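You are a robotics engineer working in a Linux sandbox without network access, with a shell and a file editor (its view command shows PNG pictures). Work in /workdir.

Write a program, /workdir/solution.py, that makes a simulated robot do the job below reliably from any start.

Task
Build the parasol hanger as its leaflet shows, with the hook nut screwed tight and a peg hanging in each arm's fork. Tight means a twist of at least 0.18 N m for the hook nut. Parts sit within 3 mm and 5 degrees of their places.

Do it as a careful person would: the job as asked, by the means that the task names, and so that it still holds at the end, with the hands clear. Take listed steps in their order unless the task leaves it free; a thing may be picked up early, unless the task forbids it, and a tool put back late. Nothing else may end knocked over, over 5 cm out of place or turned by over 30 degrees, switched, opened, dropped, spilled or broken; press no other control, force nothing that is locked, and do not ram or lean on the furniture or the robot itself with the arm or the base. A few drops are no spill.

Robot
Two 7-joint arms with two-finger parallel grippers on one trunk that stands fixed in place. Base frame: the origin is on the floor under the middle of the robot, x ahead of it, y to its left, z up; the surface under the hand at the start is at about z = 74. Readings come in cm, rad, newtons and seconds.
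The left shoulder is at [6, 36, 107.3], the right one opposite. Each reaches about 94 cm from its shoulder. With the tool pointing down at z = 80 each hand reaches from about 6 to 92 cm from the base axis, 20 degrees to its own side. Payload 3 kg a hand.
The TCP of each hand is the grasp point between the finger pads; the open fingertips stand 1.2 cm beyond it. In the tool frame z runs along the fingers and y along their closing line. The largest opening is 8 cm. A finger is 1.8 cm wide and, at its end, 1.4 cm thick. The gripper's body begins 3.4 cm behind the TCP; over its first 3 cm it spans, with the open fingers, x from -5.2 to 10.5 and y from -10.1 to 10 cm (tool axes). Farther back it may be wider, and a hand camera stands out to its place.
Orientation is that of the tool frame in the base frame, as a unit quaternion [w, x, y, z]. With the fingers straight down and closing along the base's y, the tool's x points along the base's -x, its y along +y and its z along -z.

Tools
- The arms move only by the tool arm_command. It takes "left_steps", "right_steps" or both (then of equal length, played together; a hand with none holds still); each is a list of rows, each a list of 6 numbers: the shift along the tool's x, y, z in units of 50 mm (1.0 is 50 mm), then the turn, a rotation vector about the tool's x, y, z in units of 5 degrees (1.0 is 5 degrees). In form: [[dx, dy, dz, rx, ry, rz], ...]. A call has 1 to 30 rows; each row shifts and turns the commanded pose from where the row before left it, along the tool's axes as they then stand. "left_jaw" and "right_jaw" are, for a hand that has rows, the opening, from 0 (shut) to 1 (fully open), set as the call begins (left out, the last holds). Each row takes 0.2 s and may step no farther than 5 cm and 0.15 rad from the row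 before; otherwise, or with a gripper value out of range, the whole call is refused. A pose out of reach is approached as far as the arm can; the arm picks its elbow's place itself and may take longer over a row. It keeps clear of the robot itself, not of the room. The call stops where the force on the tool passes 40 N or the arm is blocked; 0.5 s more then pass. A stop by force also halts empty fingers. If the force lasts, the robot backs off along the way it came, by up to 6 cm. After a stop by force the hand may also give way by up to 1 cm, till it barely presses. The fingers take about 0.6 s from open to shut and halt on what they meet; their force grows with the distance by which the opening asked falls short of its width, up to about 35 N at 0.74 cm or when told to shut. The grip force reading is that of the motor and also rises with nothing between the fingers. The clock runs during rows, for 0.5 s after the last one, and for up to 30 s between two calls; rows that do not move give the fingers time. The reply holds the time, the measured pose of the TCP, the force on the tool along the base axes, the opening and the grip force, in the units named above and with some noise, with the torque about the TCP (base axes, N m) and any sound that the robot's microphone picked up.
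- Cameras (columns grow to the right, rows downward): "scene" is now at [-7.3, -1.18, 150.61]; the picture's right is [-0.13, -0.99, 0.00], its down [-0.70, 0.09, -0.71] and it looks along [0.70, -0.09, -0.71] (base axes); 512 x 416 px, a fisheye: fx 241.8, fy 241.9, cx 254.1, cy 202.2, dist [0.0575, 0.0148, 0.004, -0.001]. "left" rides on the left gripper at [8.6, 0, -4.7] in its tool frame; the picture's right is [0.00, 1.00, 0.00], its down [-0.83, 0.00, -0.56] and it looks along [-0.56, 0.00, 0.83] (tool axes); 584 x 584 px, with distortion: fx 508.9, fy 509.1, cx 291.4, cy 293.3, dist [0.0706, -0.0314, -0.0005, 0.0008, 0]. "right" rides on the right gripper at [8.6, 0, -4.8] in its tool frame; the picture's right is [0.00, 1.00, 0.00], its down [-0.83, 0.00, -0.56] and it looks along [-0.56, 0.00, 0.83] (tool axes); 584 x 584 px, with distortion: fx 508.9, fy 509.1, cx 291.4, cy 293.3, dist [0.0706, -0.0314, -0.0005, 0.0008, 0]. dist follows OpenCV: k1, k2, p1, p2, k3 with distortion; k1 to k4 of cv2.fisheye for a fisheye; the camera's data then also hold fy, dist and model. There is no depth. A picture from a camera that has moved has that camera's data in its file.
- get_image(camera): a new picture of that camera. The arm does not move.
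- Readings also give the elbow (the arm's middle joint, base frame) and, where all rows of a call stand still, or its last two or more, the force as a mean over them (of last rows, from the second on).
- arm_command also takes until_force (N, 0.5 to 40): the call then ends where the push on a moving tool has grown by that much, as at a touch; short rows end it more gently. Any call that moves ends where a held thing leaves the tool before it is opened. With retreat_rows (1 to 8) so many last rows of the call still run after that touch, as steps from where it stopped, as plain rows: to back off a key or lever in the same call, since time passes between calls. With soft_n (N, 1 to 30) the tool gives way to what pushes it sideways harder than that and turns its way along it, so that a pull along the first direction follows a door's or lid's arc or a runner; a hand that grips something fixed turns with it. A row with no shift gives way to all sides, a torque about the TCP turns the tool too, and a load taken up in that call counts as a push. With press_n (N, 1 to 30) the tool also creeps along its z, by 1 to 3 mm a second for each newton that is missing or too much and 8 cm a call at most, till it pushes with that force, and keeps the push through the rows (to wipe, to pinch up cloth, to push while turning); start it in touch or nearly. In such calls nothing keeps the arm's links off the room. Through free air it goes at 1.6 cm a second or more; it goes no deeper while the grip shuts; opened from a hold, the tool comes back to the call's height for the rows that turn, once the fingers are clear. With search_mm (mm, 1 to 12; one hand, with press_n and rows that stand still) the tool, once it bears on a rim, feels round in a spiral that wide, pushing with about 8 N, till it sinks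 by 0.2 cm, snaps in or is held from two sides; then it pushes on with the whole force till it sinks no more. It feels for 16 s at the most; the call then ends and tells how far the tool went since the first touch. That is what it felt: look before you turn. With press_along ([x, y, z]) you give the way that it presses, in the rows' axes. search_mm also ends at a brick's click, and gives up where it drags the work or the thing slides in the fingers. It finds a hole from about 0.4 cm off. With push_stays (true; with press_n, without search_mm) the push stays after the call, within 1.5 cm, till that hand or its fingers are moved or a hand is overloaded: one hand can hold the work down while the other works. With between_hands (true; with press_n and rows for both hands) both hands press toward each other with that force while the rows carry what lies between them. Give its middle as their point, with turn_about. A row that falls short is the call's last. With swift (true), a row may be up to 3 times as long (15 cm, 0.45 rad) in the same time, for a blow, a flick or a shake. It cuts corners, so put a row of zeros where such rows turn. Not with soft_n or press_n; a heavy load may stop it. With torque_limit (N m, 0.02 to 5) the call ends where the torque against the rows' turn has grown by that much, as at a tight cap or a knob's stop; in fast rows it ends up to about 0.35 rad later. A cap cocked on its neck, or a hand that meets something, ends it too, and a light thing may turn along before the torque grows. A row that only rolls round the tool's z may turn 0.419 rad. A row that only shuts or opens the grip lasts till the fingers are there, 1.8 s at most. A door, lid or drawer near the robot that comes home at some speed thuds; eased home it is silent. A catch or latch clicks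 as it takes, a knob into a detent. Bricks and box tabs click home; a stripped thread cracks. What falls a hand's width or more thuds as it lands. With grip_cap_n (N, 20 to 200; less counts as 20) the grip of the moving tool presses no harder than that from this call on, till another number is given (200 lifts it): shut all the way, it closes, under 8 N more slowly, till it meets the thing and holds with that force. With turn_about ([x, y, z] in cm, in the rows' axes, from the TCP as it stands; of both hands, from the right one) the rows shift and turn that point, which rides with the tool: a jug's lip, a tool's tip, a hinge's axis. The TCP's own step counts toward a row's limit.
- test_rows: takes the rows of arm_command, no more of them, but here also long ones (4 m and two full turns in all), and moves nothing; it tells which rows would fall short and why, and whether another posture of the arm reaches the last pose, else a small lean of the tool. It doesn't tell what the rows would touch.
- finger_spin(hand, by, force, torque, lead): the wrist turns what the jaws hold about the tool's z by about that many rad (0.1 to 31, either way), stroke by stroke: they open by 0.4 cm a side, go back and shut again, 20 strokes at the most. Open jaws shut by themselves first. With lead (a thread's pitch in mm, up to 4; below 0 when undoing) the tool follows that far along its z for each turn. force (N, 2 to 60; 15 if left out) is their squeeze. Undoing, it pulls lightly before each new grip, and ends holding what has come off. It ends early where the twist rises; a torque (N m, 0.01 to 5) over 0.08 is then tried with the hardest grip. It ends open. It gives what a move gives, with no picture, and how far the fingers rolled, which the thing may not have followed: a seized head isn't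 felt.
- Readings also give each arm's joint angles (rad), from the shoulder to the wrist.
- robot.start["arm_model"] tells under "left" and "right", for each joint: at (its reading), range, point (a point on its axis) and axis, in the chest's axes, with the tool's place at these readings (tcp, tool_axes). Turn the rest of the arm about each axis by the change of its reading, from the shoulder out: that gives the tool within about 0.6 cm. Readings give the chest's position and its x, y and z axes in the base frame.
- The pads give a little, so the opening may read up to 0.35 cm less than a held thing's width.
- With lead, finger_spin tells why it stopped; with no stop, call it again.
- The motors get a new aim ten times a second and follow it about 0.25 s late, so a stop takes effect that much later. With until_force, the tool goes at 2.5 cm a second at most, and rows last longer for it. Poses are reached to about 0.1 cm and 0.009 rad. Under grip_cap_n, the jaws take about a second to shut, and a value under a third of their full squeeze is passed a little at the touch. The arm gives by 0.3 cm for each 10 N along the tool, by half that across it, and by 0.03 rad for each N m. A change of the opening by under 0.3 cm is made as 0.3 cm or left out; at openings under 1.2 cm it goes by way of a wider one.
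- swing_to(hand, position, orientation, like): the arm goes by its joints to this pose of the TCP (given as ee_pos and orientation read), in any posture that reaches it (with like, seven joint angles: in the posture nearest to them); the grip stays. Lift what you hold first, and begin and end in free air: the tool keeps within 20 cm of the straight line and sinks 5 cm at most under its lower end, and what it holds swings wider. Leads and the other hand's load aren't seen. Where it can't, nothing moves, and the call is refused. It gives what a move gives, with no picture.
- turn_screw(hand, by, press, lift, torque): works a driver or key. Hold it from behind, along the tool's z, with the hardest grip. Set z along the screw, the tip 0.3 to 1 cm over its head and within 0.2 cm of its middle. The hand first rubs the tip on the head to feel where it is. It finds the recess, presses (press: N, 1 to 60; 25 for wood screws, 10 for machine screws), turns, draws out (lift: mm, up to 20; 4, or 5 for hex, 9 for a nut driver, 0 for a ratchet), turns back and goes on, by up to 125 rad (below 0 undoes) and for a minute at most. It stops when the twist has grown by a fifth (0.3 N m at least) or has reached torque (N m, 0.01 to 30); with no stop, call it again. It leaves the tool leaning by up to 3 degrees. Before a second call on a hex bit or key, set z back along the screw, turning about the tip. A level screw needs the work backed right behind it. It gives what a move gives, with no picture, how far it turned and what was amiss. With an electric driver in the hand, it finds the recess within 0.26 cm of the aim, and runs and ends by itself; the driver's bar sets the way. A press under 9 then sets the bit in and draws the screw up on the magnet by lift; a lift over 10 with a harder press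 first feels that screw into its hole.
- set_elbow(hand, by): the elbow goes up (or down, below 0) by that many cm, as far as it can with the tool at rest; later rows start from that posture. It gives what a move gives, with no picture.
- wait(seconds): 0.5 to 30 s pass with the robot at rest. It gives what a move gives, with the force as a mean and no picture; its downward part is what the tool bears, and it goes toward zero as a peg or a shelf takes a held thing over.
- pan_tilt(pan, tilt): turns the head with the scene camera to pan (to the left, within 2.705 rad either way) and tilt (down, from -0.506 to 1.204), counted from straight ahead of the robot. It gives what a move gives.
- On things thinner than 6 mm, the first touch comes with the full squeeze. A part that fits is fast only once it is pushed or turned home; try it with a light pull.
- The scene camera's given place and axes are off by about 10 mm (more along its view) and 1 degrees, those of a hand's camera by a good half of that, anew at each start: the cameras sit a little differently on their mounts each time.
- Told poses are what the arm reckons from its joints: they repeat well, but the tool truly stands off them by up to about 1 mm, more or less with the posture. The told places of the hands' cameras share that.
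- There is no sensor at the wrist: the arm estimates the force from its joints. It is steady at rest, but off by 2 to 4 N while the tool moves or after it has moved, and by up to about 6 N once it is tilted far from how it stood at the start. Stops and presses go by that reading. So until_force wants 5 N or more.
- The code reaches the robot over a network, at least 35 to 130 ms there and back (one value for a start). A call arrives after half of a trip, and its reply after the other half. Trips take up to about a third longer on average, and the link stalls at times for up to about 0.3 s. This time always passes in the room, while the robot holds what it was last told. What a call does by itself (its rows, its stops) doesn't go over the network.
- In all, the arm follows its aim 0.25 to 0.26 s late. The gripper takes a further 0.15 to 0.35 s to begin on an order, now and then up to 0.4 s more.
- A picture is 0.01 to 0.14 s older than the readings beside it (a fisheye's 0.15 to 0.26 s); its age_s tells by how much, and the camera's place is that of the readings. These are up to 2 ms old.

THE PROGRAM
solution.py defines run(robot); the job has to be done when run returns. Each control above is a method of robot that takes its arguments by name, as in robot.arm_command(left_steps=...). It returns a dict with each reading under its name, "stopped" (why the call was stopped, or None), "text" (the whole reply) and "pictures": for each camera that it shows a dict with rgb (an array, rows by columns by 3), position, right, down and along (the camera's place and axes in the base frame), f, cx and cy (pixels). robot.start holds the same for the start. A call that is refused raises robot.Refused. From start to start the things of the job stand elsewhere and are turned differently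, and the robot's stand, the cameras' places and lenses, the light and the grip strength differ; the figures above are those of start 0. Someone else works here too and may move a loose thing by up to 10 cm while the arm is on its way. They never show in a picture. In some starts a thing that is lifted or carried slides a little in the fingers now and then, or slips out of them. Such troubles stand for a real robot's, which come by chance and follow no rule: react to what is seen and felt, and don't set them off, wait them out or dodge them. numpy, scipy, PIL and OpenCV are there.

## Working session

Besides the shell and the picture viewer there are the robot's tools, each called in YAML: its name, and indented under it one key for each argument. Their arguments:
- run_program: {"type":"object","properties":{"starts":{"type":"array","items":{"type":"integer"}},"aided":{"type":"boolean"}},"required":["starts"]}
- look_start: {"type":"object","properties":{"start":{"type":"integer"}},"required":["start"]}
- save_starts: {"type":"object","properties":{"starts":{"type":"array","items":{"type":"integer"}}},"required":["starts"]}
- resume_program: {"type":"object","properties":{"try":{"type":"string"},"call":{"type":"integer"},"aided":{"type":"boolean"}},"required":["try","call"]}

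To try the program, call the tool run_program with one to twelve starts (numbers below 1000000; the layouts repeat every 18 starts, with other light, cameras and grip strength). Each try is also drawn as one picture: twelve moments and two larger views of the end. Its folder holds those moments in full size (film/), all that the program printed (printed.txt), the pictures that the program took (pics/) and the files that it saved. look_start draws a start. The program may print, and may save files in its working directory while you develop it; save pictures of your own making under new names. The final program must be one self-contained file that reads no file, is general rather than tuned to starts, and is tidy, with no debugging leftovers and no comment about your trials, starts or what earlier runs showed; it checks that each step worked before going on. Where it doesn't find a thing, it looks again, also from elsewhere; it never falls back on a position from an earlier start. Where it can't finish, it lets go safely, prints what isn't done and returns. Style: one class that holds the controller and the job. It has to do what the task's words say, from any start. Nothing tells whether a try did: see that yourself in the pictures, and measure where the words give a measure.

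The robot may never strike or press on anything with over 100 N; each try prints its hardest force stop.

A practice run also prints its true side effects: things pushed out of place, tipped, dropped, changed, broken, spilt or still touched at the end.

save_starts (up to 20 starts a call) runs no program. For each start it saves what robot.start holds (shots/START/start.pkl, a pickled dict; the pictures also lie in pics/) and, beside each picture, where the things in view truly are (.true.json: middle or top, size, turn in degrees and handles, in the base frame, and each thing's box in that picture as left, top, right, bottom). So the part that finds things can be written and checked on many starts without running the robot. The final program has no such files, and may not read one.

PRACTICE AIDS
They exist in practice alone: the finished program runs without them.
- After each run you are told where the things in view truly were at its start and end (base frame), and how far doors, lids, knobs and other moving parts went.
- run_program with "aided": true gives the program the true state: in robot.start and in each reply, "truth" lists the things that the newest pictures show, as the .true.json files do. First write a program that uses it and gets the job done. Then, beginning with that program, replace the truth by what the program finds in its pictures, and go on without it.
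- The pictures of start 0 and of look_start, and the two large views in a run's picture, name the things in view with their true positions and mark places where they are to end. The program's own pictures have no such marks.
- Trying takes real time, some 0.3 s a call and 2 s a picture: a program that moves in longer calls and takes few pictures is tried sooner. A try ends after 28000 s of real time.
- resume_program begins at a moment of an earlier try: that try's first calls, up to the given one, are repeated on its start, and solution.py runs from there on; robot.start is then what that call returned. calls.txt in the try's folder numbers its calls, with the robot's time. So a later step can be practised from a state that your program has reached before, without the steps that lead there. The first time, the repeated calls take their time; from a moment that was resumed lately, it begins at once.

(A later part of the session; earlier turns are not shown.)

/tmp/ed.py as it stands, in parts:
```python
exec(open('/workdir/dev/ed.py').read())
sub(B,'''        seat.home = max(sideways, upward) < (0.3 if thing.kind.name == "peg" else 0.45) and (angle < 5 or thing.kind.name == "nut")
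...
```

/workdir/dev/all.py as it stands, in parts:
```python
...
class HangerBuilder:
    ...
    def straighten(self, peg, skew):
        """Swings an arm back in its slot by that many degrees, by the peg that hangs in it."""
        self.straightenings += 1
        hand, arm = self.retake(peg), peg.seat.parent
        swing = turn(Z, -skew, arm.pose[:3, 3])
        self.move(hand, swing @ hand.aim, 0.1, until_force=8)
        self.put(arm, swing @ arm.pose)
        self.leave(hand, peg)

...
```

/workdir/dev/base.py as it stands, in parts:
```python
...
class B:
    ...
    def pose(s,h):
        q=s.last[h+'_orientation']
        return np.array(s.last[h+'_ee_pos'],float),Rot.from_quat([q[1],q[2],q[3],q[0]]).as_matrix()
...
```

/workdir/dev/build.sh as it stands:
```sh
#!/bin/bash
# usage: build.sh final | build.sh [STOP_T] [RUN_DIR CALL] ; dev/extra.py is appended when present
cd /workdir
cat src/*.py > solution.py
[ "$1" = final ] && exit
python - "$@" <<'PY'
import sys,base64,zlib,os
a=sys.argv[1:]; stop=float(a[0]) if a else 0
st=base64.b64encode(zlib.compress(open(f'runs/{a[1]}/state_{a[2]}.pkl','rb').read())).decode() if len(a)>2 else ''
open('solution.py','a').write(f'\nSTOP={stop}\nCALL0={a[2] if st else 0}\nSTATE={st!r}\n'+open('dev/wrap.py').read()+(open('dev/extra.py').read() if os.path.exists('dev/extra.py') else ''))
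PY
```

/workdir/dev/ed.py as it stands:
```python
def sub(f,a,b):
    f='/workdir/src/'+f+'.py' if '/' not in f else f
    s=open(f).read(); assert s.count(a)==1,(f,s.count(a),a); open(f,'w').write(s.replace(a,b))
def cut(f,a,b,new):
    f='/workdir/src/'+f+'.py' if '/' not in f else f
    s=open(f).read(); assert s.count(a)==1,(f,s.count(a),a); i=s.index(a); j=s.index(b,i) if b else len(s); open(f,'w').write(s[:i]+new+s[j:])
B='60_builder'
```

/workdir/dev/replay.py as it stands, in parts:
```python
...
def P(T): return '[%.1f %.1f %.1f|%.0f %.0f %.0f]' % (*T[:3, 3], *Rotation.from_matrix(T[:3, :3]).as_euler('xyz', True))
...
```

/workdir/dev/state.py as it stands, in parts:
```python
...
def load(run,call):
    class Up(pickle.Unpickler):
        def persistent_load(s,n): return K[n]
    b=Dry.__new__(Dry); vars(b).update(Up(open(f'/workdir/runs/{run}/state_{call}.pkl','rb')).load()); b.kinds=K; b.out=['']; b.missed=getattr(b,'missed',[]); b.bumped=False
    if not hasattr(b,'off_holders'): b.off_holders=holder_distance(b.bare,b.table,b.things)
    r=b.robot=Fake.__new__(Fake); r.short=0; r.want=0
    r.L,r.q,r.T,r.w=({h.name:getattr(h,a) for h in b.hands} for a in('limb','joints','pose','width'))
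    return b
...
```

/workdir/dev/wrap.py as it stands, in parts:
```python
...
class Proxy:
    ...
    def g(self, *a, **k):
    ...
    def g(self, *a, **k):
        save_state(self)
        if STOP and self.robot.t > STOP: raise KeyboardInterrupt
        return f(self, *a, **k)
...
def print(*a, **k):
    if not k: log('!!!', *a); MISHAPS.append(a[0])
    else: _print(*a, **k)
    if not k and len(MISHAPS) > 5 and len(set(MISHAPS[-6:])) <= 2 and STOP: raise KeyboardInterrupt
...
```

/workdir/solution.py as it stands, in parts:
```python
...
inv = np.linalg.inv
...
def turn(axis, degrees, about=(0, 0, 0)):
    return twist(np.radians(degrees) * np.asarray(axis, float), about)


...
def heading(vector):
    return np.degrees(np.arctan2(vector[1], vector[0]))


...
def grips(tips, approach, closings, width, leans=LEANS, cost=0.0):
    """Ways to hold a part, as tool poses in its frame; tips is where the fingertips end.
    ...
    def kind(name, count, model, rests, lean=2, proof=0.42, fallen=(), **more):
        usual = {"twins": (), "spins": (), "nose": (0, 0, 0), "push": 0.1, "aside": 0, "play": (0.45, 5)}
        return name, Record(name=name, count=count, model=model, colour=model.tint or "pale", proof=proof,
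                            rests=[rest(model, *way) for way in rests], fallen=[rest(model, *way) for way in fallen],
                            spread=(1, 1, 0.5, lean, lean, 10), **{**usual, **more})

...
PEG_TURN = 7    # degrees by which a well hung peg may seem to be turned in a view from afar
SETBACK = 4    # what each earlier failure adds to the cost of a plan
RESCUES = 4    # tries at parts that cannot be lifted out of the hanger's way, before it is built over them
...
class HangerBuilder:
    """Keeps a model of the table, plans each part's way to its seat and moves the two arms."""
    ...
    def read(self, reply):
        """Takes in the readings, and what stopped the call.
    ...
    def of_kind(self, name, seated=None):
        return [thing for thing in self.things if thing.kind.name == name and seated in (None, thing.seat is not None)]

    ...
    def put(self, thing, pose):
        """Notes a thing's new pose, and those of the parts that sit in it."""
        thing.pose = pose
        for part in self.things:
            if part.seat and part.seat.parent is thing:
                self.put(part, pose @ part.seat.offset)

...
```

```bash
cd /workdir; dev/build.sh final; grep -n "END real\|!!!\|SKEWS\|misplacement" runs/041_start229/log.txt | cut -c1-170; grep -n -A22 "SKEWS" runs/041_start229/log.txt | sed -n 24,70p | cut -c1-190; ls -la --time-style=full-iso runs/041_start229 | head -20
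```

```text
103:SKEWS [ 1.1  2.6  0.4  0.2 -0.2 -0.4 -1.5 -1.1]
132: = misplacement peg[81.05 1.01 85.02|0.3 -0.3 46.4] -> 0.09 -0.10 1.2 0.0s
234:SKEWS [ 1.1  0.3  0.4  0.2 -0.2 -0.4 -1.5 -1.2]
259: = misplacement peg[70.80 -23.16 85.09|-0.4 -0.2 -89.4] -> 0.17 -0.03 1.7 0.0s
363:SKEWS [ 1.1  0.3  0.4  0.2 -0.2 -0.4 -1.6 -1.2]
388: = misplacement peg[71.07 -23.15 85.11|-0.3 -0.2 -88.5] -> 0.17 -0.06 1.6 0.0s
492:SKEWS [ 1.1  0.3  0.4  0.2 -0.2 -0.4 -1.  -1.2]
517: = misplacement peg[81.16 -18.85 84.92|-0.3 -0.6 -44.1] -> 0.09 -0.18 0.8 0.0s
622:SKEWS [ 1.1  0.4  0.4  0.2 -0.2 -0.4 -1.  -0.7]
634:!!! Mishap: the peg needs another grip than was planned
739:SKEWS [ 1.1  0.3  0.4  0.2 -0.2 -0.4 -1.  -0.7]
743:!!! Mishap: the peg cannot be taken hold of again
848:SKEWS [ 1.1  0.3  0.4  0.2 -0.2 -0.4 -1.  -0.7]
852:END real 633 cpu 165
--
234:SKEWS [ 1.1  0.3  0.4  0.2 -0.2 -0.4 -1.5 -1.2]
235-> straighten peg[71.25 -23.22 85.06|0.0 0.0 -89.0] -1.530494415769215
236-> retake peg[71.25 -23.22 85.06|0.0 0.0 -89.0]
237- = direct_plan (16) -> plan(peg[71.25 -23.22 85.06|0.0 0.0 -89.0] right [0.00 0.00 7.70|180.0 0.0 -0.0] cost 0.0 None) 0.1s
238-> grasp right peg[71.25 -23.22 85.06|0.0 0.0 -89.0] grip[0.00 0.00 7.70|180.0 0.0 -0.0] [0.00 0.00 7.00|0.0 0.0 0.0]
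239-   #1125 2200.1 arm_c r 1 {'right_jaw': 0.4125} [80.04, -21.91, 117.39] F [2.7, 0.9, 0.1] Tz 0.37 w 3.31   
240-   #1126 2202.9 swing r   [77.28, -22.35, 107.7] F [1.5, 0.0, -0.3] Tz 0.08 w 3.31   dq 0.01
241-   #1127 2205.8 swing r   [71.28, -23.3, 99.72] F [1.2, -0.2, 0.5] Tz 0.16 w 3.31   dq 0.06
242-   #1128 2206.9 wait r   [71.29, -23.3, 99.71] F [1.2, -0.3, 0.4] Tz 0.17 w 3.31   
243-   #1129 pic right
244- = measure peg[71.25 -23.22 85.06|0.0 0.0 -89.0] -> fit[70.55 -23.12 85.04|-0.3 -0.5 -90.8] sup 0.59 n220 sd [0.01 0.05 0.09 0.3  0.19 1.1 ] 0.7s
245- = measure_lying peg[71.25 -23.22 85.06|0.0 0.0 -89.0] -> fit[70.55 -23.12 85.04|-0.3 -0.5 -90.8] sup 0.59 n220 sd [0.01 0.05 0.09 0.3  0.19 1.1 ] 0.8s
246-   #1130 2208.7 arm_c r 1  [70.55, -23.03, 97.02] F [0.7, -0.4, -0.2] Tz 0.04 w 3.31   
247-   #1131 2211.1 arm_c r 9 {'until_force': 8} [70.58, -23.07, 92.66] F [1.6, 0.6, 0.6] Tz 0.1 w 3.31   
248-   #1132 2212.3 arm_c r 1 {'right_jaw': 0.0} [70.58, -23.07, 92.67] F [1.6, 0.5, 0.5] Tz 0.1 w 1.39   
249-   #1133 2213.8 arm_c r 4 {'until_force': 8} [70.93, -23.08, 92.64] F [0.4, 0.1, -0.7] Tz 0.06 w 1.39   
250-> leave right peg[71.59 -23.21 85.06|0.0 0.0 -87.5]
251-> release right [0.00 0.00 5.00|0.0 0.0 0.0]
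252-   #1134 2215.0 arm_c r 1 {'right_jaw': 0.4125} [70.93, -23.08, 92.64] F [0.5, 0.2, -0.8] Tz 0.07 w 3.31   
253-   #1135 2216.2 arm_c r 3  [70.91, -23.1, 97.68] F [2.0, -0.6, -1.9] Tz 0.1 w 3.31   
254-   #1136 2217.3 wait r   [70.92, -23.1, 97.69] F [1.9, -0.5, -1.9] Tz 0.12 w 3.31   
255-   #1137 pic right
256- = measure arm[71.03 -10.50 89.41|0.0 0.0 -87.5] -> fit[71.01 -10.57 89.46|-0.1 -0.0 -91.1] sup 0.71 n274 sd [0.01 0.05 0.07 0.29 0.25 0.07] 0.2s
--
363:SKEWS [ 1.1  0.3  0.4  0.2 -0.2 -0.4 -1.6 -1.2]
364-> straighten peg[70.80 -23.16 85.09|-0.4 -0.2 -89.4] -1.5771617022069966
365-> retake peg[70.80 -23.16 85.09|-0.4 -0.2 -89.4]
366- = direct_plan (17) -> plan(peg[70.80 -23.16 85.09|-0.4 -0.2 -89.4] right [0.00 0.00 7.70|180.0 0.0 -0.0] cost 0.1 None) 0.0s
367-> grasp right peg[70.80 -23.16 85.09|-0.4 -0.2 -89.4] grip[0.00 0.00 7.70|180.0 0.0 -0.0] [0.00 0.00 7.00|0.0 0.0 0.0]
368-   #1159 2276.0 arm_c r 1 {'right_jaw': 0.4125} [80.03, -21.88, 117.39] F [1.3, 0.4, -0.2] Tz 0.3 w 3.31   
369-   #1160 2278.8 swing r   [77.03, -22.12, 107.72] F [0.9, 0.4, -1.1] Tz 0.12 w 3.31   dq 0.02
370-   #1161 2281.7 swing r   [70.79, -23.15, 99.85] F [0.9, -0.2, -0.5] Tz 0.11 w 3.31   dq 0.05
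371-   #1162 2282.8 wait r   [70.81, -23.12, 99.77] F [0.7, -0.3, -0.7] Tz 0.11 w 3.31   
372-   #1163 pic right
373- = measure peg[70.80 -23.16 85.09|-0.4 -0.2 -89.4] -> fit[70.76 -23.13 85.05|-0.5 -0.3 -89.3] sup 0.63 n187 sd [0.01 0.04 0.09 0.28 0.22 1.25] 0.6s
374- = measure_lying peg[70.80 -23.16 85.09|-0.4 -0.2 -89.4] -> fit[70.76 -23.13 85.05|-0.5 -0.3 -89.3] sup 0.63 n187 sd [0.01 0.04 0.09 0.28 0.22 1.25] 0.7s
375-   #1164 2284.4 arm_c r 1  [70.76, -23.1, 96.98] F [1.8, 0.2, 0.3] Tz 0.16 w 3.31   
376-   #1165 2286.9 arm_c r 9 {'until_force': 8} [70.84, -23.1, 92.7] F [2.4, -0.2, 0.0] Tz 0.22 w 3.31   
377-   #1166 2288.1 arm_c r 1 {'right_jaw': 0.0} [70.84, -23.11, 92.71] F [2.6, -0.2, -0.1] Tz 0.22 w 1.39   
378-   #1167 2289.5 arm_c r 4 {'until_force': 8} [71.16, -23.12, 92.74] F [1.8, 0.7, -0.8] Tz 0.24 w 1.39   
379-> leave right peg[71.12 -23.29 85.12|0.0 0.0 -89.5]
380-> release right [0.00 0.00 5.00|0.0 0.0 0.0]
381-   #1168 2290.8 arm_c r 1 {'right_jaw': 0.4125} [71.16, -23.12, 92.73] F [1.9, 0.6, -0.9] Tz 0.24 w 3.31   
382-   #1169 2292.0 arm_c r 3  [71.2, -23.12, 97.68] F [1.6, -0.1, -0.6] Tz 0.13 w 3.31   
383-   #1170 2293.1 wait r   [71.2, -23.12, 97.77] F [1.3, -0.3, -0.5] Tz 0.15 w 3.31   
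384-   #1171 pic right
total 26480
drwxr-xr-x   4 agent agent     4096 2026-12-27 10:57:33.998823124 +0000 .
drwxr-xr-x 139 agent agent     4096 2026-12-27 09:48:44.987008553 +0000 ..
-rw-r--r--   1 agent agent    28340 1970-01-01 00:00:00.000000000 +0000 calls.txt
-rw-r--r--   1 agent agent 17452433 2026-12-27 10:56:30.166825990 +0000 dump.pkl
drwxr-xr-x   2 agent agent     4096 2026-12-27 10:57:33.982823125 +0000 film
-rw-r--r--   1 agent agent  1464226 1970-01-01 00:00:00.000000000 +0000 film.png
-rw-r--r--   1 agent agent   103966 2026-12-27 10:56:30.147882197 +0000 log.txt
drwxr-xr-x   2 agent agent     4096 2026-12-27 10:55:53.462361473 +0000 pics
-rw-r--r--   1 agent agent      336 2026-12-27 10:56:16.374826610 +0000 printed.txt
-rw-r--r--   1 agent agent   356275 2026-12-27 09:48:44.995321881 +0000 solution.py
-rw-r--r--   1 agent agent  1095832 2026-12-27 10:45:59.843459388 +0000 state_1069.pkl
-rw-r--r--   1 agent agent  1096261 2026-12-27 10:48:11.128075799 +0000 state_1105.pkl
-rw-r--r--   1 agent agent  1096491 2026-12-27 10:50:31.519958408 +0000 state_1137.pkl
-rw-r--r--   1 agent agent  1096491 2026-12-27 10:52:28.445333806 +0000 state_1171.pkl
-rw-r--r--   1 agent agent  1096495 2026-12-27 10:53:37.942432825 +0000 state_1205.pkl
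-rw-r--r--   1 agent agent  1096501 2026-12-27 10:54:34.382831190 +0000 state_1232.pkl
-rw-r--r--   1 agent agent  1096662 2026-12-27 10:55:18.688991886 +0000 state_1254.pkl
```

```bash
cd /workdir; export OMP_NUM_THREADS=1 OPENBLAS_NUM_THREADS=1; sed -n 622,636p runs/041_start229/log.txt | cut -c1-200; sed -n 739,744p runs/041_start229/log.txt | cut -c1-200; grep -n "def heading" -A3 src/*.py
cat > /tmp/e.py <<'E'
exec(open('/workdir/dev/ed.py').read())
sub(B,'''SETBACK = 4    #''','''ARM_LAG = 0.6    # degrees by which an arm stays behind the peg that swings it, as the hanger gives
SETBACK = 4    #''')
sub(B,'''        swing = turn(Z, -skew, arm.pose[:3, 3])
        self.move(hand, swing @ hand.aim, 0.1, until_force=8)
        self.put(arm, swing @ arm.pose)
''','''        root = arm.pose[:3, 3]
        self.move(hand, turn(Z, -skew - ARM_LAG * np.sign(skew), root) @ hand.aim, 0.1, until_force=8)
        self.put(arm, turn(Z, heading(peg.pose[:3, 3] - root) - heading(arm.pose[:3, 0]), root) @ arm.pose)
''')
E
python /tmp/e.py; awk 'length>120' src/*.py; dev/build.sh final; grep -n "def straighten" -A10 solution.py
cat > /tmp/g.py <<'E'
import sys; sys.argv=['f','x']
exec(open('/workdir/dev/replay.py').read())
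b=load('041_start229',1137)
for peg in b.of_kind('peg')[3:6]:
    arm=peg.seat.parent; a0=arm.pose
    def retake(t,b=b):
        h=b.hands[1]; h.held=t; h.grip=Record(**vars(t.kind.grips[0])); h.pose=h.aim=t.pose@h.grip.pose; return h
    def move(h,g,*a,**k): h.pose=h.aim=g; h.held.pose=g@inv(h.grip.pose)
    b.retake=retake; b.move=move; b.leave=lambda h,t:None
    HangerBuilder.straighten(b,peg,1.5); print(P(a0),P(arm.pose),P(peg.pose))
E
python /tmp/g.py
```

```text
SKEWS [ 1.1  0.4  0.4  0.2 -0.2 -0.4 -1.  -0.7]
> straighten peg[85.22 -8.75 85.06|0.0 0.0 1.0] 1.1150505600668494
> retake peg[85.22 -8.75 85.06|0.0 0.0 1.0]
 = direct_plan (7) -> plan(peg[85.22 -8.75 85.06|0.0 0.0 1.0] right [0.00 0.00 8.00|180.0 -40.0 -30.0] cost 8.7 None) 0.2s
> grasp right peg[85.22 -8.75 85.06|0.0 0.0 1.0] grip[0.00 0.00 8.00|180.0 -40.0 -30.0] [0.00 0.00 7.00|0.0 0.0 0.0]
   #1228 2423.6 arm_c r 1 {'right_jaw': 0.4125} [80.08, -21.84, 117.43] F [2.8, 1.5, 0.1] Tz 0.42 w 3.31   
   #1229 2426.8 swing r   [84.07, -18.84, 105.57] F [1.1, -0.3, -0.1] Tz 0.14 w 3.31   dq 0.01
   #1230 2429.9 swing r   [85.24, -8.72, 100.06] F [1.8, 0.3, 0.3] Tz 0.02 w 3.31   dq 0.03
   #1231 2431.1 wait r   [85.23, -8.74, 100.05] F [1.9, 0.1, 0.4] Tz 0.02 w 3.31   
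   #1232 pic right
 = measure peg[85.22 -8.75 85.06|0.0 0.0 1.0] -> fit[84.99 -8.12 84.89|0.9 -0.1 -8.3] sup 0.54 n143 sd [0.02 0.02 0.12 0.35 0.36 2.15] 0.5s
 = measure_lying peg[85.22 -8.75 85.06|0.0 0.0 1.0] -> fit[84.99 -8.12 84.89|0.9 -0.1 -8.3] sup 0.54 n143 sd [0.02 0.02 0.12 0.35 0.36 2.15] 0.5s
!!! Mishap: the peg needs another grip than was planned
CHECKPOINT 1232
   #1233 2432.8 wait r   [85.23, -8.74, 100.05] F [1.7, 0.1, 0.3] Tz 0.03 w 3.31   
SKEWS [ 1.1  0.3  0.4  0.2 -0.2 -0.4 -1.  -0.7]
> straighten peg[84.99 -8.12 84.89|0.9 -0.1 -8.3] 1.1218791274965372
> retake peg[84.99 -8.12 84.89|0.9 -0.1 -8.3]
 = direct_plan (3) -> None 0.1s
!!! Mishap: the peg cannot be taken hold of again
CHECKPOINT 1254
src/00_head.py:64:def heading(vector):
src/00_head.py-65-    return np.degrees(np.arctan2(vector[1], vector[0]))
src/00_head.py-66-
src/00_head.py-67-
1928:    def straighten(self, peg, skew):
1929-        """Swings an arm back in its slot by that many degrees, by the peg that hangs in it."""
1930-        self.straightenings += 1
1931-        hand, arm = self.retake(peg), peg.seat.parent
1932-        root = arm.pose[:3, 3]
1933-        self.move(hand, turn(Z, -skew - ARM_LAG * np.sign(skew), root) @ hand.aim, 0.1, until_force=8)
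1934-        self.put(arm, turn(Z, heading(peg.pose[:3, 3] - root) - heading(arm.pose[:3, 0]), root) @ arm.pose)
1935-        self.leave(hand, peg)
1936-
1937-    def wanting(self):
1938-        """The kinds of parts that are not all in yet, in the leaflet's order."""
0.687063455581665
[69.9 -8.0 89.4|0 0 136] [69.9 -8.0 89.4|0 0 134] [61.1 1.2 85.1|0 0 134]
[69.5 -9.0 89.4|0 0 -179] [69.5 -9.0 89.4|0 0 179] [56.8 -8.8 85.1|0 0 179]
[70.0 -10.1 89.4|0 0 -134] [70.0 -10.1 89.4|0 0 -136] [60.8 -18.9 85.1|0 0 -136]
```

```bash
cd /workdir; cp -r src dev/src_042; head -30 solution.py; sed -n '/^STEPS = /,/^PATIENCE/p' solution.py; sed -n '/def check_turn/,/def work/p' solution.py; python -m pyflakes solution.py 2>&1 | head; grep -n "open(\|pickle\|truth\|imwrite" solution.py; OMP_NUM_THREADS=1 python -c "import solution; print(solution.run)"; free -m
```

```text
"""Builds the parasol hanger: post, hub, eight arms, locking disc, hook nut and eight pegs.

Lengths are in cm and poses are 4 x 4 matrices in the base frame unless said otherwise. Parts are
located by fitting their models to the edges in the hand cameras' pictures, and every move is
checked against a model of what stands on the table.
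"""
from itertools import compress, product, takewhile
from types import SimpleNamespace as Record

import cv2
import numpy as np
from scipy.optimize import least_squares
from scipy.spatial import ConvexHull, cKDTree
from scipy.spatial.transform import Rotation

X, Y, Z = np.eye(3)
inv = np.linalg.inv
norm = np.linalg.norm


# ---------------------------------------------------------------- geometry

def shift(x=0.0, y=0.0, z=0.0):
    pose = np.eye(4)
    pose[:3, 3] = x, y, z
    return pose


def twist(rotvec, about=(0, 0, 0)):
    """The turn by a rotation vector (rad) about a point."""
STEPS = ("post", "hub", "arm", "disc", "nut", "peg")    # the leaflet's order
SURVEY = ((44, 42, 0), (80, 42, 180), (80, 14, 180), (61, 14, -90), (44, 14, 0))    # x, y to the hand's side, heading
SURVEY_SHIFTS = ((0, 0), (-4, -5), (2, 6), (-9, 2))
SURVEY_HEIGHT = 52
LIFT = [shift(z=3.5), shift(z=7)]
HOVER = shift(z=1)
EXIT_LENGTHS = (1, 2, 4, 6, 8, 10.5, 13, 16, 19, 22.5, 26)
SLANTS = [unit(Z + 0.7 * direction) for direction in level(45)]    # ways out from under something
EMPTY = 0.2    # fingers that shut to less than this hold nothing
NUT_TWIST = 0.45    # N m: well above what counts as tight, and well below what turns the foot
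NUT_LEAD = 0.0625    # for each half turn
NUT_LAG = 10    # degrees by which the fingers run ahead of a nut that resists
PEG_TURN = 7    # degrees by which a well hung peg may seem to be turned in a view from afar
ARM_SKEW = 1.3    # degrees by which an arm may point aside in its slot, which has about twice that play
ARM_LAG = 0.6    # degrees by which an arm stays behind the peg that swings it, as the hanger gives
SETBACK = 4    # what each earlier failure adds to the cost of a plan
RESCUES = 4    # tries at parts that cannot be lifted out of the hanger's way, before it is built over them
STRAIGHTENINGS = 4    # tries at arms that point aside
PATIENCE = 30    # rounds of work without a newly seated part before the job is given up
    def check_turn(self, peg, views):
        """Notes a hanging peg as not home if its two clearest views agree that it has turned about its stem."""
        home, twins = peg.seat.parent.pose @ peg.seat.offset, [turn(Z, angle) for angle in (-60, -30, 30, 60)]
        results = sorted((self.measure(peg, view, (0.4, 0.4, 0.4, 2, 2, 15), twins)
                          for view in best_views(views, peg.pose[:3, 3], 4)), key=lambda result: -result.merit)[:2]
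        turns = [heading((inv(home) @ result.pose)[:3, 0]) for result in results if agrees(result, peg)]
        if len(turns) == 2 and (min(turns) > PEG_TURN or max(turns) < -PEG_TURN):
            peg.pose, peg.seat.home = results[0].pose, False

    def skews(self, arms, views):
        """By how many degrees each arm points aside of its place in the star that they make together."""
        rows = []
        for view in views:
            results = [self.measure_parent(arm, view, (0.4, 0.4, 0.3, 1, 1, 3)) for arm in arms]
            row = np.ma.array([heading((inv(arm.seat.parent.pose @ arm.seat.offset) @ result.pose)[:3, 0])
                               for arm, result in zip(arms, results)],
                              mask=[result.count < 60 or not agrees(result, arm) for arm, result in zip(arms, results)])
            rows.append(row - np.ma.median(row))
        return np.ma.median(np.ma.array(rows), axis=0).filled(0)

    def inspect(self):
        """Looks the finished hanger over, straightens a skew arm and tells whether nothing was left to do."""
        x, y, _ = self.of_kind("foot")[0].pose[:3, 3]
        views = [view for hand in self.hands for dx in (-9, 9)
                 for view in self.look_down(hand, x + dx, y + 9 * hand.side, [0, 90 * hand.side, 180])]
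        pegs = self.of_kind("peg")
        for peg in pegs:
            self.check_turn(peg, views)
        self.check_hanger(views)
        if any(thing.lost for thing in self.things) or self.proud():
            return False
        skew, peg = max(zip(self.skews([peg.seat.parent for peg in pegs], views), pegs), key=lambda pair: abs(pair[0]))
        if abs(skew) < ARM_SKEW or self.straightenings == STRAIGHTENINGS:
            return True
        self.straighten(peg, skew)
        return False

    def work(self):
python3.13: No module named pyflakes
<function run at 0x7fca306f7740>
               total        used        free      shared  buff/cache   available
Mem:            3984         416        3395          13         438        3567
Swap:              0           0           0
```

run_program:
  starts: [232,233,234,235,236,237,238,239]

```text
start 232: the program ran to its end; ended at 2125 s after 1158 calls; force stops 0; side effects: none; picture: runs/042_start232/film.png
truly, at the start (base frame, cm): parasol post middle [73.7, 30.1, 83.1], turned -20.0 degrees; parasol hub middle [66.0, 45.5, 75.2], turned 7.0 degrees; locking disc middle [71.1, 21.0, 74.4], turned -94.0 degrees; parasol arm middle [33.4, 13.6, 75.1], turned 118.0 degrees; hanging peg middle [76.7, -8.4, 78.6], turned -94.0 degrees; parasol arm middle [80.5, 9.6, 75.1], turned -68.0 degrees; hanging peg middle [76.4, -12.6, 78.6], turned -94.0 degrees; parasol arm middle [54.4, 38.9, 75.6], turned 93.0 degrees; hanging peg middle [76.1, -16.8, 78.6], turned -94.0 degrees; parasol arm middle [46.6, 9.7, 75.1], turned -122.0 degrees; hanging peg middle [75.9, -21.0, 78.6], turned -94.0 degrees; parasol arm middle [43.9, -6.5, 75.1], turned 126.0 degrees; hanging peg middle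 [81.1, -8.7, 78.6], turned -94.0 degrees; parasol arm middle [61.2, -8.7, 75.9], turned 154.0 degrees; hanging peg middle [80.8, -12.9, 78.6], turned -94.0 degrees; parasol arm middle [68.6, -21.1, 75.9], turned -109.0 degrees
truly, at the end (base frame, cm): parasol post middle [66.0, 6.0, 84.3], turned 90.0 degrees; parasol hub middle [66.0, 6.0, 90.2], turned -1.0 degrees; locking disc middle [66.0, 5.9, 91.8], turned 35.0 degrees; parasol arm middle [72.2, 0.0, 90.5], turned -44.0 degrees; hanging peg middle [51.7, 5.7, 88.9], turned 1.0 degrees; parasol arm middle [59.8, 11.9, 90.5], turned 137.0 degrees; hanging peg middle [76.1, 16.1, 88.9], turned -135.0 degrees; parasol arm middle [60.1, -0.2, 90.5], turned -133.0 degrees; hanging peg middle [66.2, -8.3, 88.9], turned -89.0 degrees; parasol arm middle [74.6, 6.0, 90.5], turned 1.0 degrees; hanging peg middle [56.3, -4.3, 88.9], turned -134.0 degrees; parasol arm middle [65.8, 14.5, 90.5], turned 92.0 degrees; hanging peg middle [76.3, -4.0, 88.9], turned 136.0 degrees; parasol arm middle [72.1, 12.1, 90.5], turned 46.0 degrees; hanging peg middle [80.3, 6.1, 88.9], turned -179.0 degrees; parasol arm middle [57.4, 5.9, 90.5], turned -179.0 degrees
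Mishap: the nut needs another grip than was planned
Mishap: the nut is held so that it cannot be put in
Mishap: the nut did not stay where it was put
Mishap: the arm is not where it was
Mishap: the peg was missed by the fingers

start 233: the program ran to its end; ended at 1656 s after 896 calls; force stops 0; side effects: none; picture: runs/042_start233/film.png
truly, at the start (base frame, cm): parasol post middle [63.5, 32.2, 83.1], turned 176.0 degrees; parasol hub middle [79.3, 19.9, 75.2], turned -96.0 degrees; locking disc middle [71.1, 12.6, 74.4], turned -85.0 degrees; parasol arm middle [36.0, 20.8, 75.1], turned 173.0 degrees; hanging peg middle [70.7, -25.1, 78.6], turned -87.0 degrees; parasol arm middle [46.6, -12.5, 75.1], turned 1.0 degrees; hanging peg middle [70.9, -29.3, 78.6], turned -87.0 degrees; parasol arm middle [50.6, -2.1, 75.1], turned 88.0 degrees; hanging peg middle [71.1, -33.5, 78.6], turned -87.0 degrees; parasol arm middle [46.9, 23.7, 75.1], turned -85.0 degrees; hanging peg middle [71.3, -37.7, 78.6], turned -87.0 degrees; parasol arm middle [37.6, -22.1, 75.1], turned 171.0 degrees; hanging peg middle [75.1, -24.9, 78.6], turned -87.0 degrees; parasol arm middle [57.1, -29.6, 75.9], turned -91.0 degrees; hanging peg middle [75.3, -29.1, 78.6], turned -87.0 degrees; parasol arm middle [87.2, -36.1, 75.1], turned -5.0 degrees
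truly, at the end (base frame, cm): parasol post middle [66.0, -4.0, 84.3], turned 0.0 degrees; parasol hub middle [66.0, -4.0, 90.2], turned 88.0 degrees; locking disc middle [66.0, -4.0, 91.8], turned -154.0 degrees; parasol arm middle [59.7, -9.8, 90.5], turned -138.0 degrees; hanging peg middle [80.1, -4.6, 88.9], turned 177.0 degrees; parasol arm middle [57.5, -3.6, 90.5], turned 177.0 degrees; hanging peg middle [65.3, -18.1, 88.9], turned -92.0 degrees; parasol arm middle [72.3, 1.8, 90.5], turned 43.0 degrees; hanging peg middle [55.6, -13.5, 88.9], turned -138.0 degrees; parasol arm middle [65.6, -12.5, 90.5], turned -93.0 degrees; hanging peg middle [56.5, 6.5, 88.9], turned 133.0 degrees; parasol arm middle [71.9, -10.3, 90.5], turned -47.0 degrees; hanging peg middle [75.7, -14.3, 88.9], turned -47.0 degrees; parasol arm middle [60.2, 2.4, 90.5], turned 132.0 degrees; hanging peg middle [66.7, 10.4, 88.9], turned 88.0 degrees; parasol arm middle [66.4, 4.6, 90.5], turned 87.0 degrees
Mishap: the nut did not stay where it was put
Mishap: the arm needs another grip than was planned

start 234: the program ran to its end; ended at 1622 s after 851 calls; force stops 0; side effects: none; picture: runs/042_start234/film.png
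truly, at the start (base frame, cm): parasol post middle [81.0, 14.7, 83.1], turned 162.0 degrees; parasol hub middle [91.7, 27.9, 75.2], turned 66.0 degrees; locking disc middle [71.0, 12.8, 74.4], turned -88.0 degrees; parasol arm middle [45.0, -9.4, 75.1], turned 142.0 degrees; hanging peg middle [77.4, -18.1, 78.6], turned -119.0 degrees; parasol arm middle [56.5, 20.6, 75.9], turned 89.0 degrees; hanging peg middle [75.3, -21.7, 78.6], turned -119.0 degrees; parasol arm middle [70.1, 14.5, 76.2], turned -73.0 degrees; hanging peg middle [73.3, -25.4, 78.6], turned -119.0 degrees; parasol arm middle [45.7, 6.3, 75.1], turned -73.0 degrees; hanging peg middle [71.3, -29.1, 78.6], turned -119.0 degrees; parasol arm middle [33.6, -19.1, 75.1], turned -98.0 degrees; hanging peg middle [81.2, -20.2, 78.6], turned -119.0 degrees; parasol arm middle [69.3, -51.9, 75.1], turned -62.0 degrees; hanging peg middle [79.2, -23.9, 78.6], turned -119.0 degrees; parasol arm middle [41.7, -27.9, 75.1], turned 56.0 degrees
truly, at the end (base frame, cm): parasol post middle [66.0, -4.0, 84.3], turned -180.0 degrees; parasol hub middle [66.0, -4.0, 90.2], turned 88.0 degrees; locking disc middle [66.0, -4.0, 91.8], turned 127.0 degrees; parasol arm middle [65.7, -12.6, 90.5], turned -93.0 degrees; hanging peg middle [56.2, 6.4, 88.9], turned 133.0 degrees; parasol arm middle [74.6, -4.3, 90.5], turned -2.0 degrees; hanging peg middle [75.7, -14.3, 88.9], turned 133.0 degrees; parasol arm middle [57.4, -3.7, 90.5], turned 178.0 degrees; hanging peg middle [66.5, 10.3, 88.9], turned -92.0 degrees; parasol arm middle [59.7, -9.9, 90.5], turned -137.0 degrees; hanging peg middle [51.8, -3.4, 88.9], turned 178.0 degrees; parasol arm middle [72.2, 1.9, 90.5], turned 43.0 degrees; hanging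 peg middle [80.2, -4.4, 88.9], turned 178.0 degrees; parasol arm middle [66.3, 4.6, 90.5], turned 88.0 degrees; hanging peg middle [65.4, -18.2, 88.9], turned -92.0 degrees; parasol arm middle [71.9, -10.3, 90.5], turned -47.0 degrees

start 235: the program ran to its end; ended at 1508 s after 839 calls; force stops 0; side effects: none; picture: runs/042_start235/film.png
truly, at the start (base frame, cm): parasol post middle [73.3, 24.9, 83.1], turned 79.0 degrees; parasol hub middle [81.8, 16.9, 75.2], turned -166.0 degrees; locking disc middle [79.6, 7.3, 74.4], turned -29.0 degrees; parasol arm middle [64.3, 34.9, 75.3], turned -5.0 degrees; hanging peg middle [70.0, -13.4, 78.6], turned -75.0 degrees; parasol arm middle [38.9, 28.3, 75.4], turned 166.0 degrees; hanging peg middle [71.0, -17.5, 78.6], turned -75.0 degrees; parasol arm middle [63.8, 48.2, 75.1], turned 56.0 degrees; hanging peg middle [72.1, -21.6, 78.6], turned -75.0 degrees; parasol arm middle [45.5, 13.6, 75.1], turned 23.0 degrees; hanging peg middle [73.1, -25.6, 78.6], turned -75.0 degrees; parasol arm middle [54.7, -16.8, 75.9], turned -102.0 degrees; hanging peg middle [74.2, -12.3, 78.6], turned -75.0 degrees; parasol arm middle [44.0, 5.9, 75.1], turned -175.0 degrees; hanging peg middle [75.3, -16.4, 78.6], turned -75.0 degrees; parasol arm middle [61.8, -8.3, 75.9], turned 94.0 degrees
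truly, at the end (base frame, cm): parasol post middle [66.0, 11.0, 84.3], turned 180.0 degrees; parasol hub middle [66.0, 11.0, 90.2], turned 90.0 degrees; locking disc middle [66.0, 11.0, 91.8], turned -123.0 degrees; parasol arm middle [66.2, 19.6, 90.5], turned 89.0 degrees; hanging peg middle [51.8, 11.1, 88.9], turned -177.0 degrees; parasol arm middle [57.5, 11.1, 90.5], turned 179.0 degrees; hanging peg middle [66.3, 25.3, 88.9], turned 89.0 degrees; parasol arm middle [72.0, 4.8, 90.5], turned -46.0 degrees; hanging peg middle [76.3, 20.8, 88.9], turned 45.0 degrees; parasol arm middle [59.9, 5.0, 90.5], turned -136.0 degrees; hanging peg middle [55.9, 21.1, 88.9], turned -45.0 degrees; parasol arm middle [74.6, 10.8, 90.5], turned -2.0 degrees; hanging peg middle [55.8, 1.1, 88.9], turned -136.0 degrees; parasol arm middle [60.0, 17.1, 90.5], turned 135.0 degrees; hanging peg middle [75.9, 0.7, 88.9], turned 135.0 degrees; parasol arm middle [65.9, 2.4, 90.5], turned -92.0 degrees
Mishap: the peg needs another grip than was planned

start 236: the program ran to its end; ended at 2122 s after 1130 calls; force stops 0; side effects: none; picture: runs/042_start236/film.png
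truly, at the start (base frame, cm): parasol post middle [74.3, 32.9, 83.9], turned 103.0 degrees; parasol hub middle [84.2, 28.6, 75.2], turned -103.0 degrees; locking disc middle [73.4, 16.9, 74.4], turned -179.0 degrees; parasol arm middle [39.0, 22.2, 75.1], turned 13.0 degrees; hanging peg middle [73.5, -15.7, 78.6], turned -97.0 degrees; parasol arm middle [38.8, 7.1, 75.1], turned 150.0 degrees; hanging peg middle [73.1, -19.9, 78.6], turned -97.0 degrees; parasol arm middle [75.8, 8.5, 74.7], turned -113.0 degrees; hanging peg middle [72.6, -24.1, 78.6], turned -97.0 degrees; parasol arm middle [62.1, 31.2, 75.1], turned -79.0 degrees; hanging peg middle [72.1, -28.2, 78.6], turned -97.0 degrees; parasol arm middle [38.7, -1.3, 75.1], turned -7.0 degrees; hanging peg middle [77.9, -16.2, 78.6], turned -97.0 degrees; parasol arm middle [40.3, -25.5, 74.7], turned -114.0 degrees; hanging peg middle [77.4, -20.4, 78.6], turned -97.0 degrees; parasol arm middle [54.1, -24.0, 75.9], turned -84.0 degrees
truly, at the end (base frame, cm): parasol post middle [61.0, 1.0, 84.3], turned 179.0 degrees; parasol hub middle [61.0, 1.0, 90.2], turned 87.0 degrees; locking disc middle [61.1, 1.0, 91.8], turned -24.0 degrees; parasol arm middle [60.7, -7.6, 90.5], turned -92.0 degrees; hanging peg middle [70.7, -9.5, 88.9], turned 132.0 degrees; parasol arm middle [54.7, -4.8, 90.5], turned -138.0 degrees; hanging peg middle [51.6, 11.7, 88.9], turned -49.0 degrees; parasol arm middle [55.3, 7.4, 90.5], turned 132.0 degrees; hanging peg middle [46.9, 1.8, 88.9], turned 177.0 degrees; parasol arm middle [67.4, 6.8, 90.5], turned 42.0 degrees; hanging peg middle [60.4, -13.1, 88.9], turned -93.0 degrees; parasol arm middle [61.6, 9.5, 90.5], turned 86.0 degrees; hanging peg middle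 [75.3, 0.5, 88.8], turned 177.0 degrees; parasol arm middle [69.6, 0.7, 90.5], turned -2.0 degrees; hanging peg middle [71.6, 10.6, 88.9], turned -139.0 degrees; parasol arm middle [52.5, 1.5, 90.5], turned 177.0 degrees
Mishap: the nut slipped out of the left hand
Mishap: the arm needs another grip than was planned

start 237: the program ran to its end; ended at 1728 s after 892 calls; force stops 0; side effects: none; picture: runs/042_start237/film.png
truly, at the start (base frame, cm): parasol post middle [73.6, 37.1, 83.1], turned -153.0 degrees; parasol hub middle [50.3, 14.2, 75.2], turned -150.0 degrees; locking disc middle [85.1, -0.5, 74.4], turned -133.0 degrees; parasol arm middle [88.0, 3.9, 75.1], turned -74.0 degrees; parasol arm middle [90.3, 25.8, 75.1], turned 105.0 degrees; parasol arm middle [66.6, 8.5, 75.1], turned 172.0 degrees; hanging peg middle [77.1, -29.8, 78.6], turned -89.0 degrees; parasol arm middle [79.7, 17.6, 75.1], turned -150.0 degrees; parasol arm middle [70.4, -37.3, 75.9], turned -105.0 degrees; parasol arm middle [62.9, -32.1, 75.9], turned -89.0 degrees; parasol arm middle [48.0, 0.7, 75.1], turned 20.0 degrees; parasol arm middle [43.7, -28.5, 75.1], turned 152.0 degrees; hook nut middle [74.0, 27.6, 75.1], turned -171.0 degrees; arm comb middle [63.5, 19.5, 74.8], turned -90.0 degrees; parasol foot middle [71.0, -4.0, 76.5], turned -90.0 degrees; post block middle [82.0, 29.5, 75.8], turned -90.0 degrees
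truly, at the end (base frame, cm): parasol hub middle [71.0, -4.0, 90.2], turned -1.0 degrees; locking disc middle [71.0, -4.0, 91.8], turned 66.0 degrees; parasol arm middle [62.5, -3.7, 90.5], turned 178.0 degrees; hanging peg middle [80.7, -14.3, 88.9], turned 134.0 degrees; parasol arm middle [65.1, 2.2, 90.5], turned 133.0 degrees; hanging peg middle [60.6, -13.7, 88.9], turned -137.0 degrees; parasol arm middle [76.9, -10.2, 90.5], turned -46.0 degrees; hanging peg middle [71.5, 10.3, 88.9], turned 88.0 degrees; parasol arm middle [79.6, -4.1, 90.5], turned -1.0 degrees; hanging peg middle [61.3, 6.4, 88.9], turned 133.0 degrees; parasol arm middle [70.9, -12.6, 90.5], turned -90.0 degrees; hanging peg middle [85.3, -4.2, 88.9], turned 178.0 degrees; parasol arm middle [71.3, 4.6, 90.5], turned 88.0 degrees; hanging peg middle [81.4, 5.8, 88.9], turned -137.0 degrees; parasol arm middle [64.8, -9.9, 90.5], turned -137.0 degrees; hanging peg middle [70.9, -18.2, 88.9], turned -92.0 degrees
Mishap: the peg needs another grip than was planned

start 238: the program ran to its end; ended at 1728 s after 923 calls; force stops 0; side effects: none; picture: runs/042_start238/film.png
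truly, at the start (base frame, cm): parasol post middle [77.9, 33.7, 83.1], turned 132.0 degrees; parasol hub middle [70.5, 24.7, 75.2], turned -114.0 degrees; locking disc middle [76.8, 1.0, 74.4], turned -95.0 degrees; parasol arm middle [55.7, 18.8, 75.1], turned 21.0 degrees; hanging peg middle [79.0, -32.5, 78.6], turned -82.0 degrees; parasol arm middle [79.8, 7.4, 75.4], turned 70.0 degrees; hanging peg middle [79.6, -36.6, 78.6], turned -82.0 degrees; parasol arm middle [82.0, -3.0, 75.1], turned -8.0 degrees; hanging peg middle [80.1, -40.8, 78.6], turned -82.0 degrees; parasol arm middle [43.1, -2.8, 75.1], turned 54.0 degrees; hanging peg middle [80.7, -44.9, 78.6], turned -82.0 degrees; parasol arm middle [90.8, -54.9, 75.1], turned 22.0 degrees; hanging peg middle [83.3, -31.9, 78.6], turned -82.0 degrees; parasol arm middle [70.0, -25.7, 75.1], turned 10.0 degrees; hanging peg middle [83.9, -36.0, 78.6], turned -82.0 degrees; parasol arm middle [47.4, -17.7, 75.1], turned -131.0 degrees
truly, at the end (base frame, cm): parasol post middle [71.0, -14.0, 84.3], turned -90.0 degrees; parasol hub middle [71.0, -14.0, 90.2], turned 178.0 degrees; locking disc middle [71.0, -14.0, 91.8], turned 119.0 degrees; parasol arm middle [65.1, -7.7, 90.5], turned 133.0 degrees; hanging peg middle [80.8, -24.3, 88.9], turned -47.0 degrees; parasol arm middle [76.9, -20.3, 90.5], turned -46.0 degrees; hanging peg middle [81.5, -4.2, 88.9], turned -137.0 degrees; parasol arm middle [77.3, -8.2, 90.5], turned 43.0 degrees; hanging peg middle [61.3, -3.6, 88.9], turned -47.0 degrees; parasol arm middle [71.4, -5.4, 90.5], turned 88.0 degrees; hanging peg middle [60.7, -23.6, 88.9], turned 42.0 degrees; parasol arm middle [64.7, -19.8, 90.5], turned -137.0 degrees; hanging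 peg middle [70.6, -28.1, 88.9], turned -92.0 degrees; parasol arm middle [79.6, -14.3, 90.5], turned -2.0 degrees; hanging peg middle [85.3, -14.4, 88.9], turned -2.0 degrees; parasol arm middle [62.5, -13.7, 90.5], turned 178.0 degrees
Mishap: the hub was missed by the fingers

start 239: the program ran to its end; ended at 1757 s after 986 calls; force stops 0; side effects: none; picture: runs/042_start239/film.png
truly, at the start (base frame, cm): parasol post middle [86.9, 26.3, 83.1], turned -11.0 degrees; parasol hub middle [49.0, 33.0, 75.2], turned 171.0 degrees; locking disc middle [69.6, 16.0, 74.4], turned -137.0 degrees; parasol arm middle [28.9, 11.2, 75.1], turned -134.0 degrees; hanging peg middle [71.4, -24.7, 78.6], turned -94.0 degrees; parasol arm middle [49.5, -2.6, 75.1], turned 84.0 degrees; hanging peg middle [71.2, -28.9, 78.6], turned -94.0 degrees; parasol arm middle [70.6, 9.3, 75.1], turned 2.0 degrees; hanging peg middle [70.9, -33.1, 78.6], turned -94.0 degrees; parasol arm middle [43.7, -7.5, 75.1], turned 81.0 degrees; hanging peg middle [70.6, -37.3, 78.6], turned -94.0 degrees; parasol arm middle [38.9, -37.3, 75.1], turned -137.0 degrees; hanging peg middle [75.8, -25.0, 78.6], turned -94.0 degrees; parasol arm middle [39.5, -20.8, 75.1], turned 24.0 degrees; hanging peg middle [75.6, -29.2, 78.6], turned -94.0 degrees; parasol arm middle [71.8, -5.5, 75.1], turned 90.0 degrees
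truly, at the end (base frame, cm): parasol post middle [61.0, -4.0, 84.3], turned -180.0 degrees; parasol hub middle [61.0, -4.0, 90.2], turned 88.0 degrees; locking disc middle [61.1, -4.0, 91.8], turned -44.0 degrees; parasol arm middle [55.1, 2.2, 90.5], turned 133.0 degrees; hanging peg middle [70.9, -14.1, 88.9], turned -47.0 degrees; parasol arm middle [69.6, -4.2, 90.5], turned -1.0 degrees; hanging peg middle [61.5, 10.3, 88.9], turned 88.0 degrees; parasol arm middle [54.8, -9.9, 90.5], turned -137.0 degrees; hanging peg middle [46.7, -3.5, 88.9], turned 178.0 degrees; parasol arm middle [61.3, 4.6, 90.5], turned 88.0 degrees; hanging peg middle [51.2, 6.4, 88.9], turned 134.0 degrees; parasol arm middle [52.4, -3.7, 90.5], turned 178.0 degrees; hanging peg middle [60.8, -18.2, 88.9], turned -91.0 degrees; parasol arm middle [67.3, 1.9, 90.5], turned 43.0 degrees; hanging peg middle [75.3, -4.4, 88.9], turned -2.0 degrees; parasol arm middle [67.0, -10.2, 90.5], turned -45.0 degrees
Mishap: the arm does not go in
```

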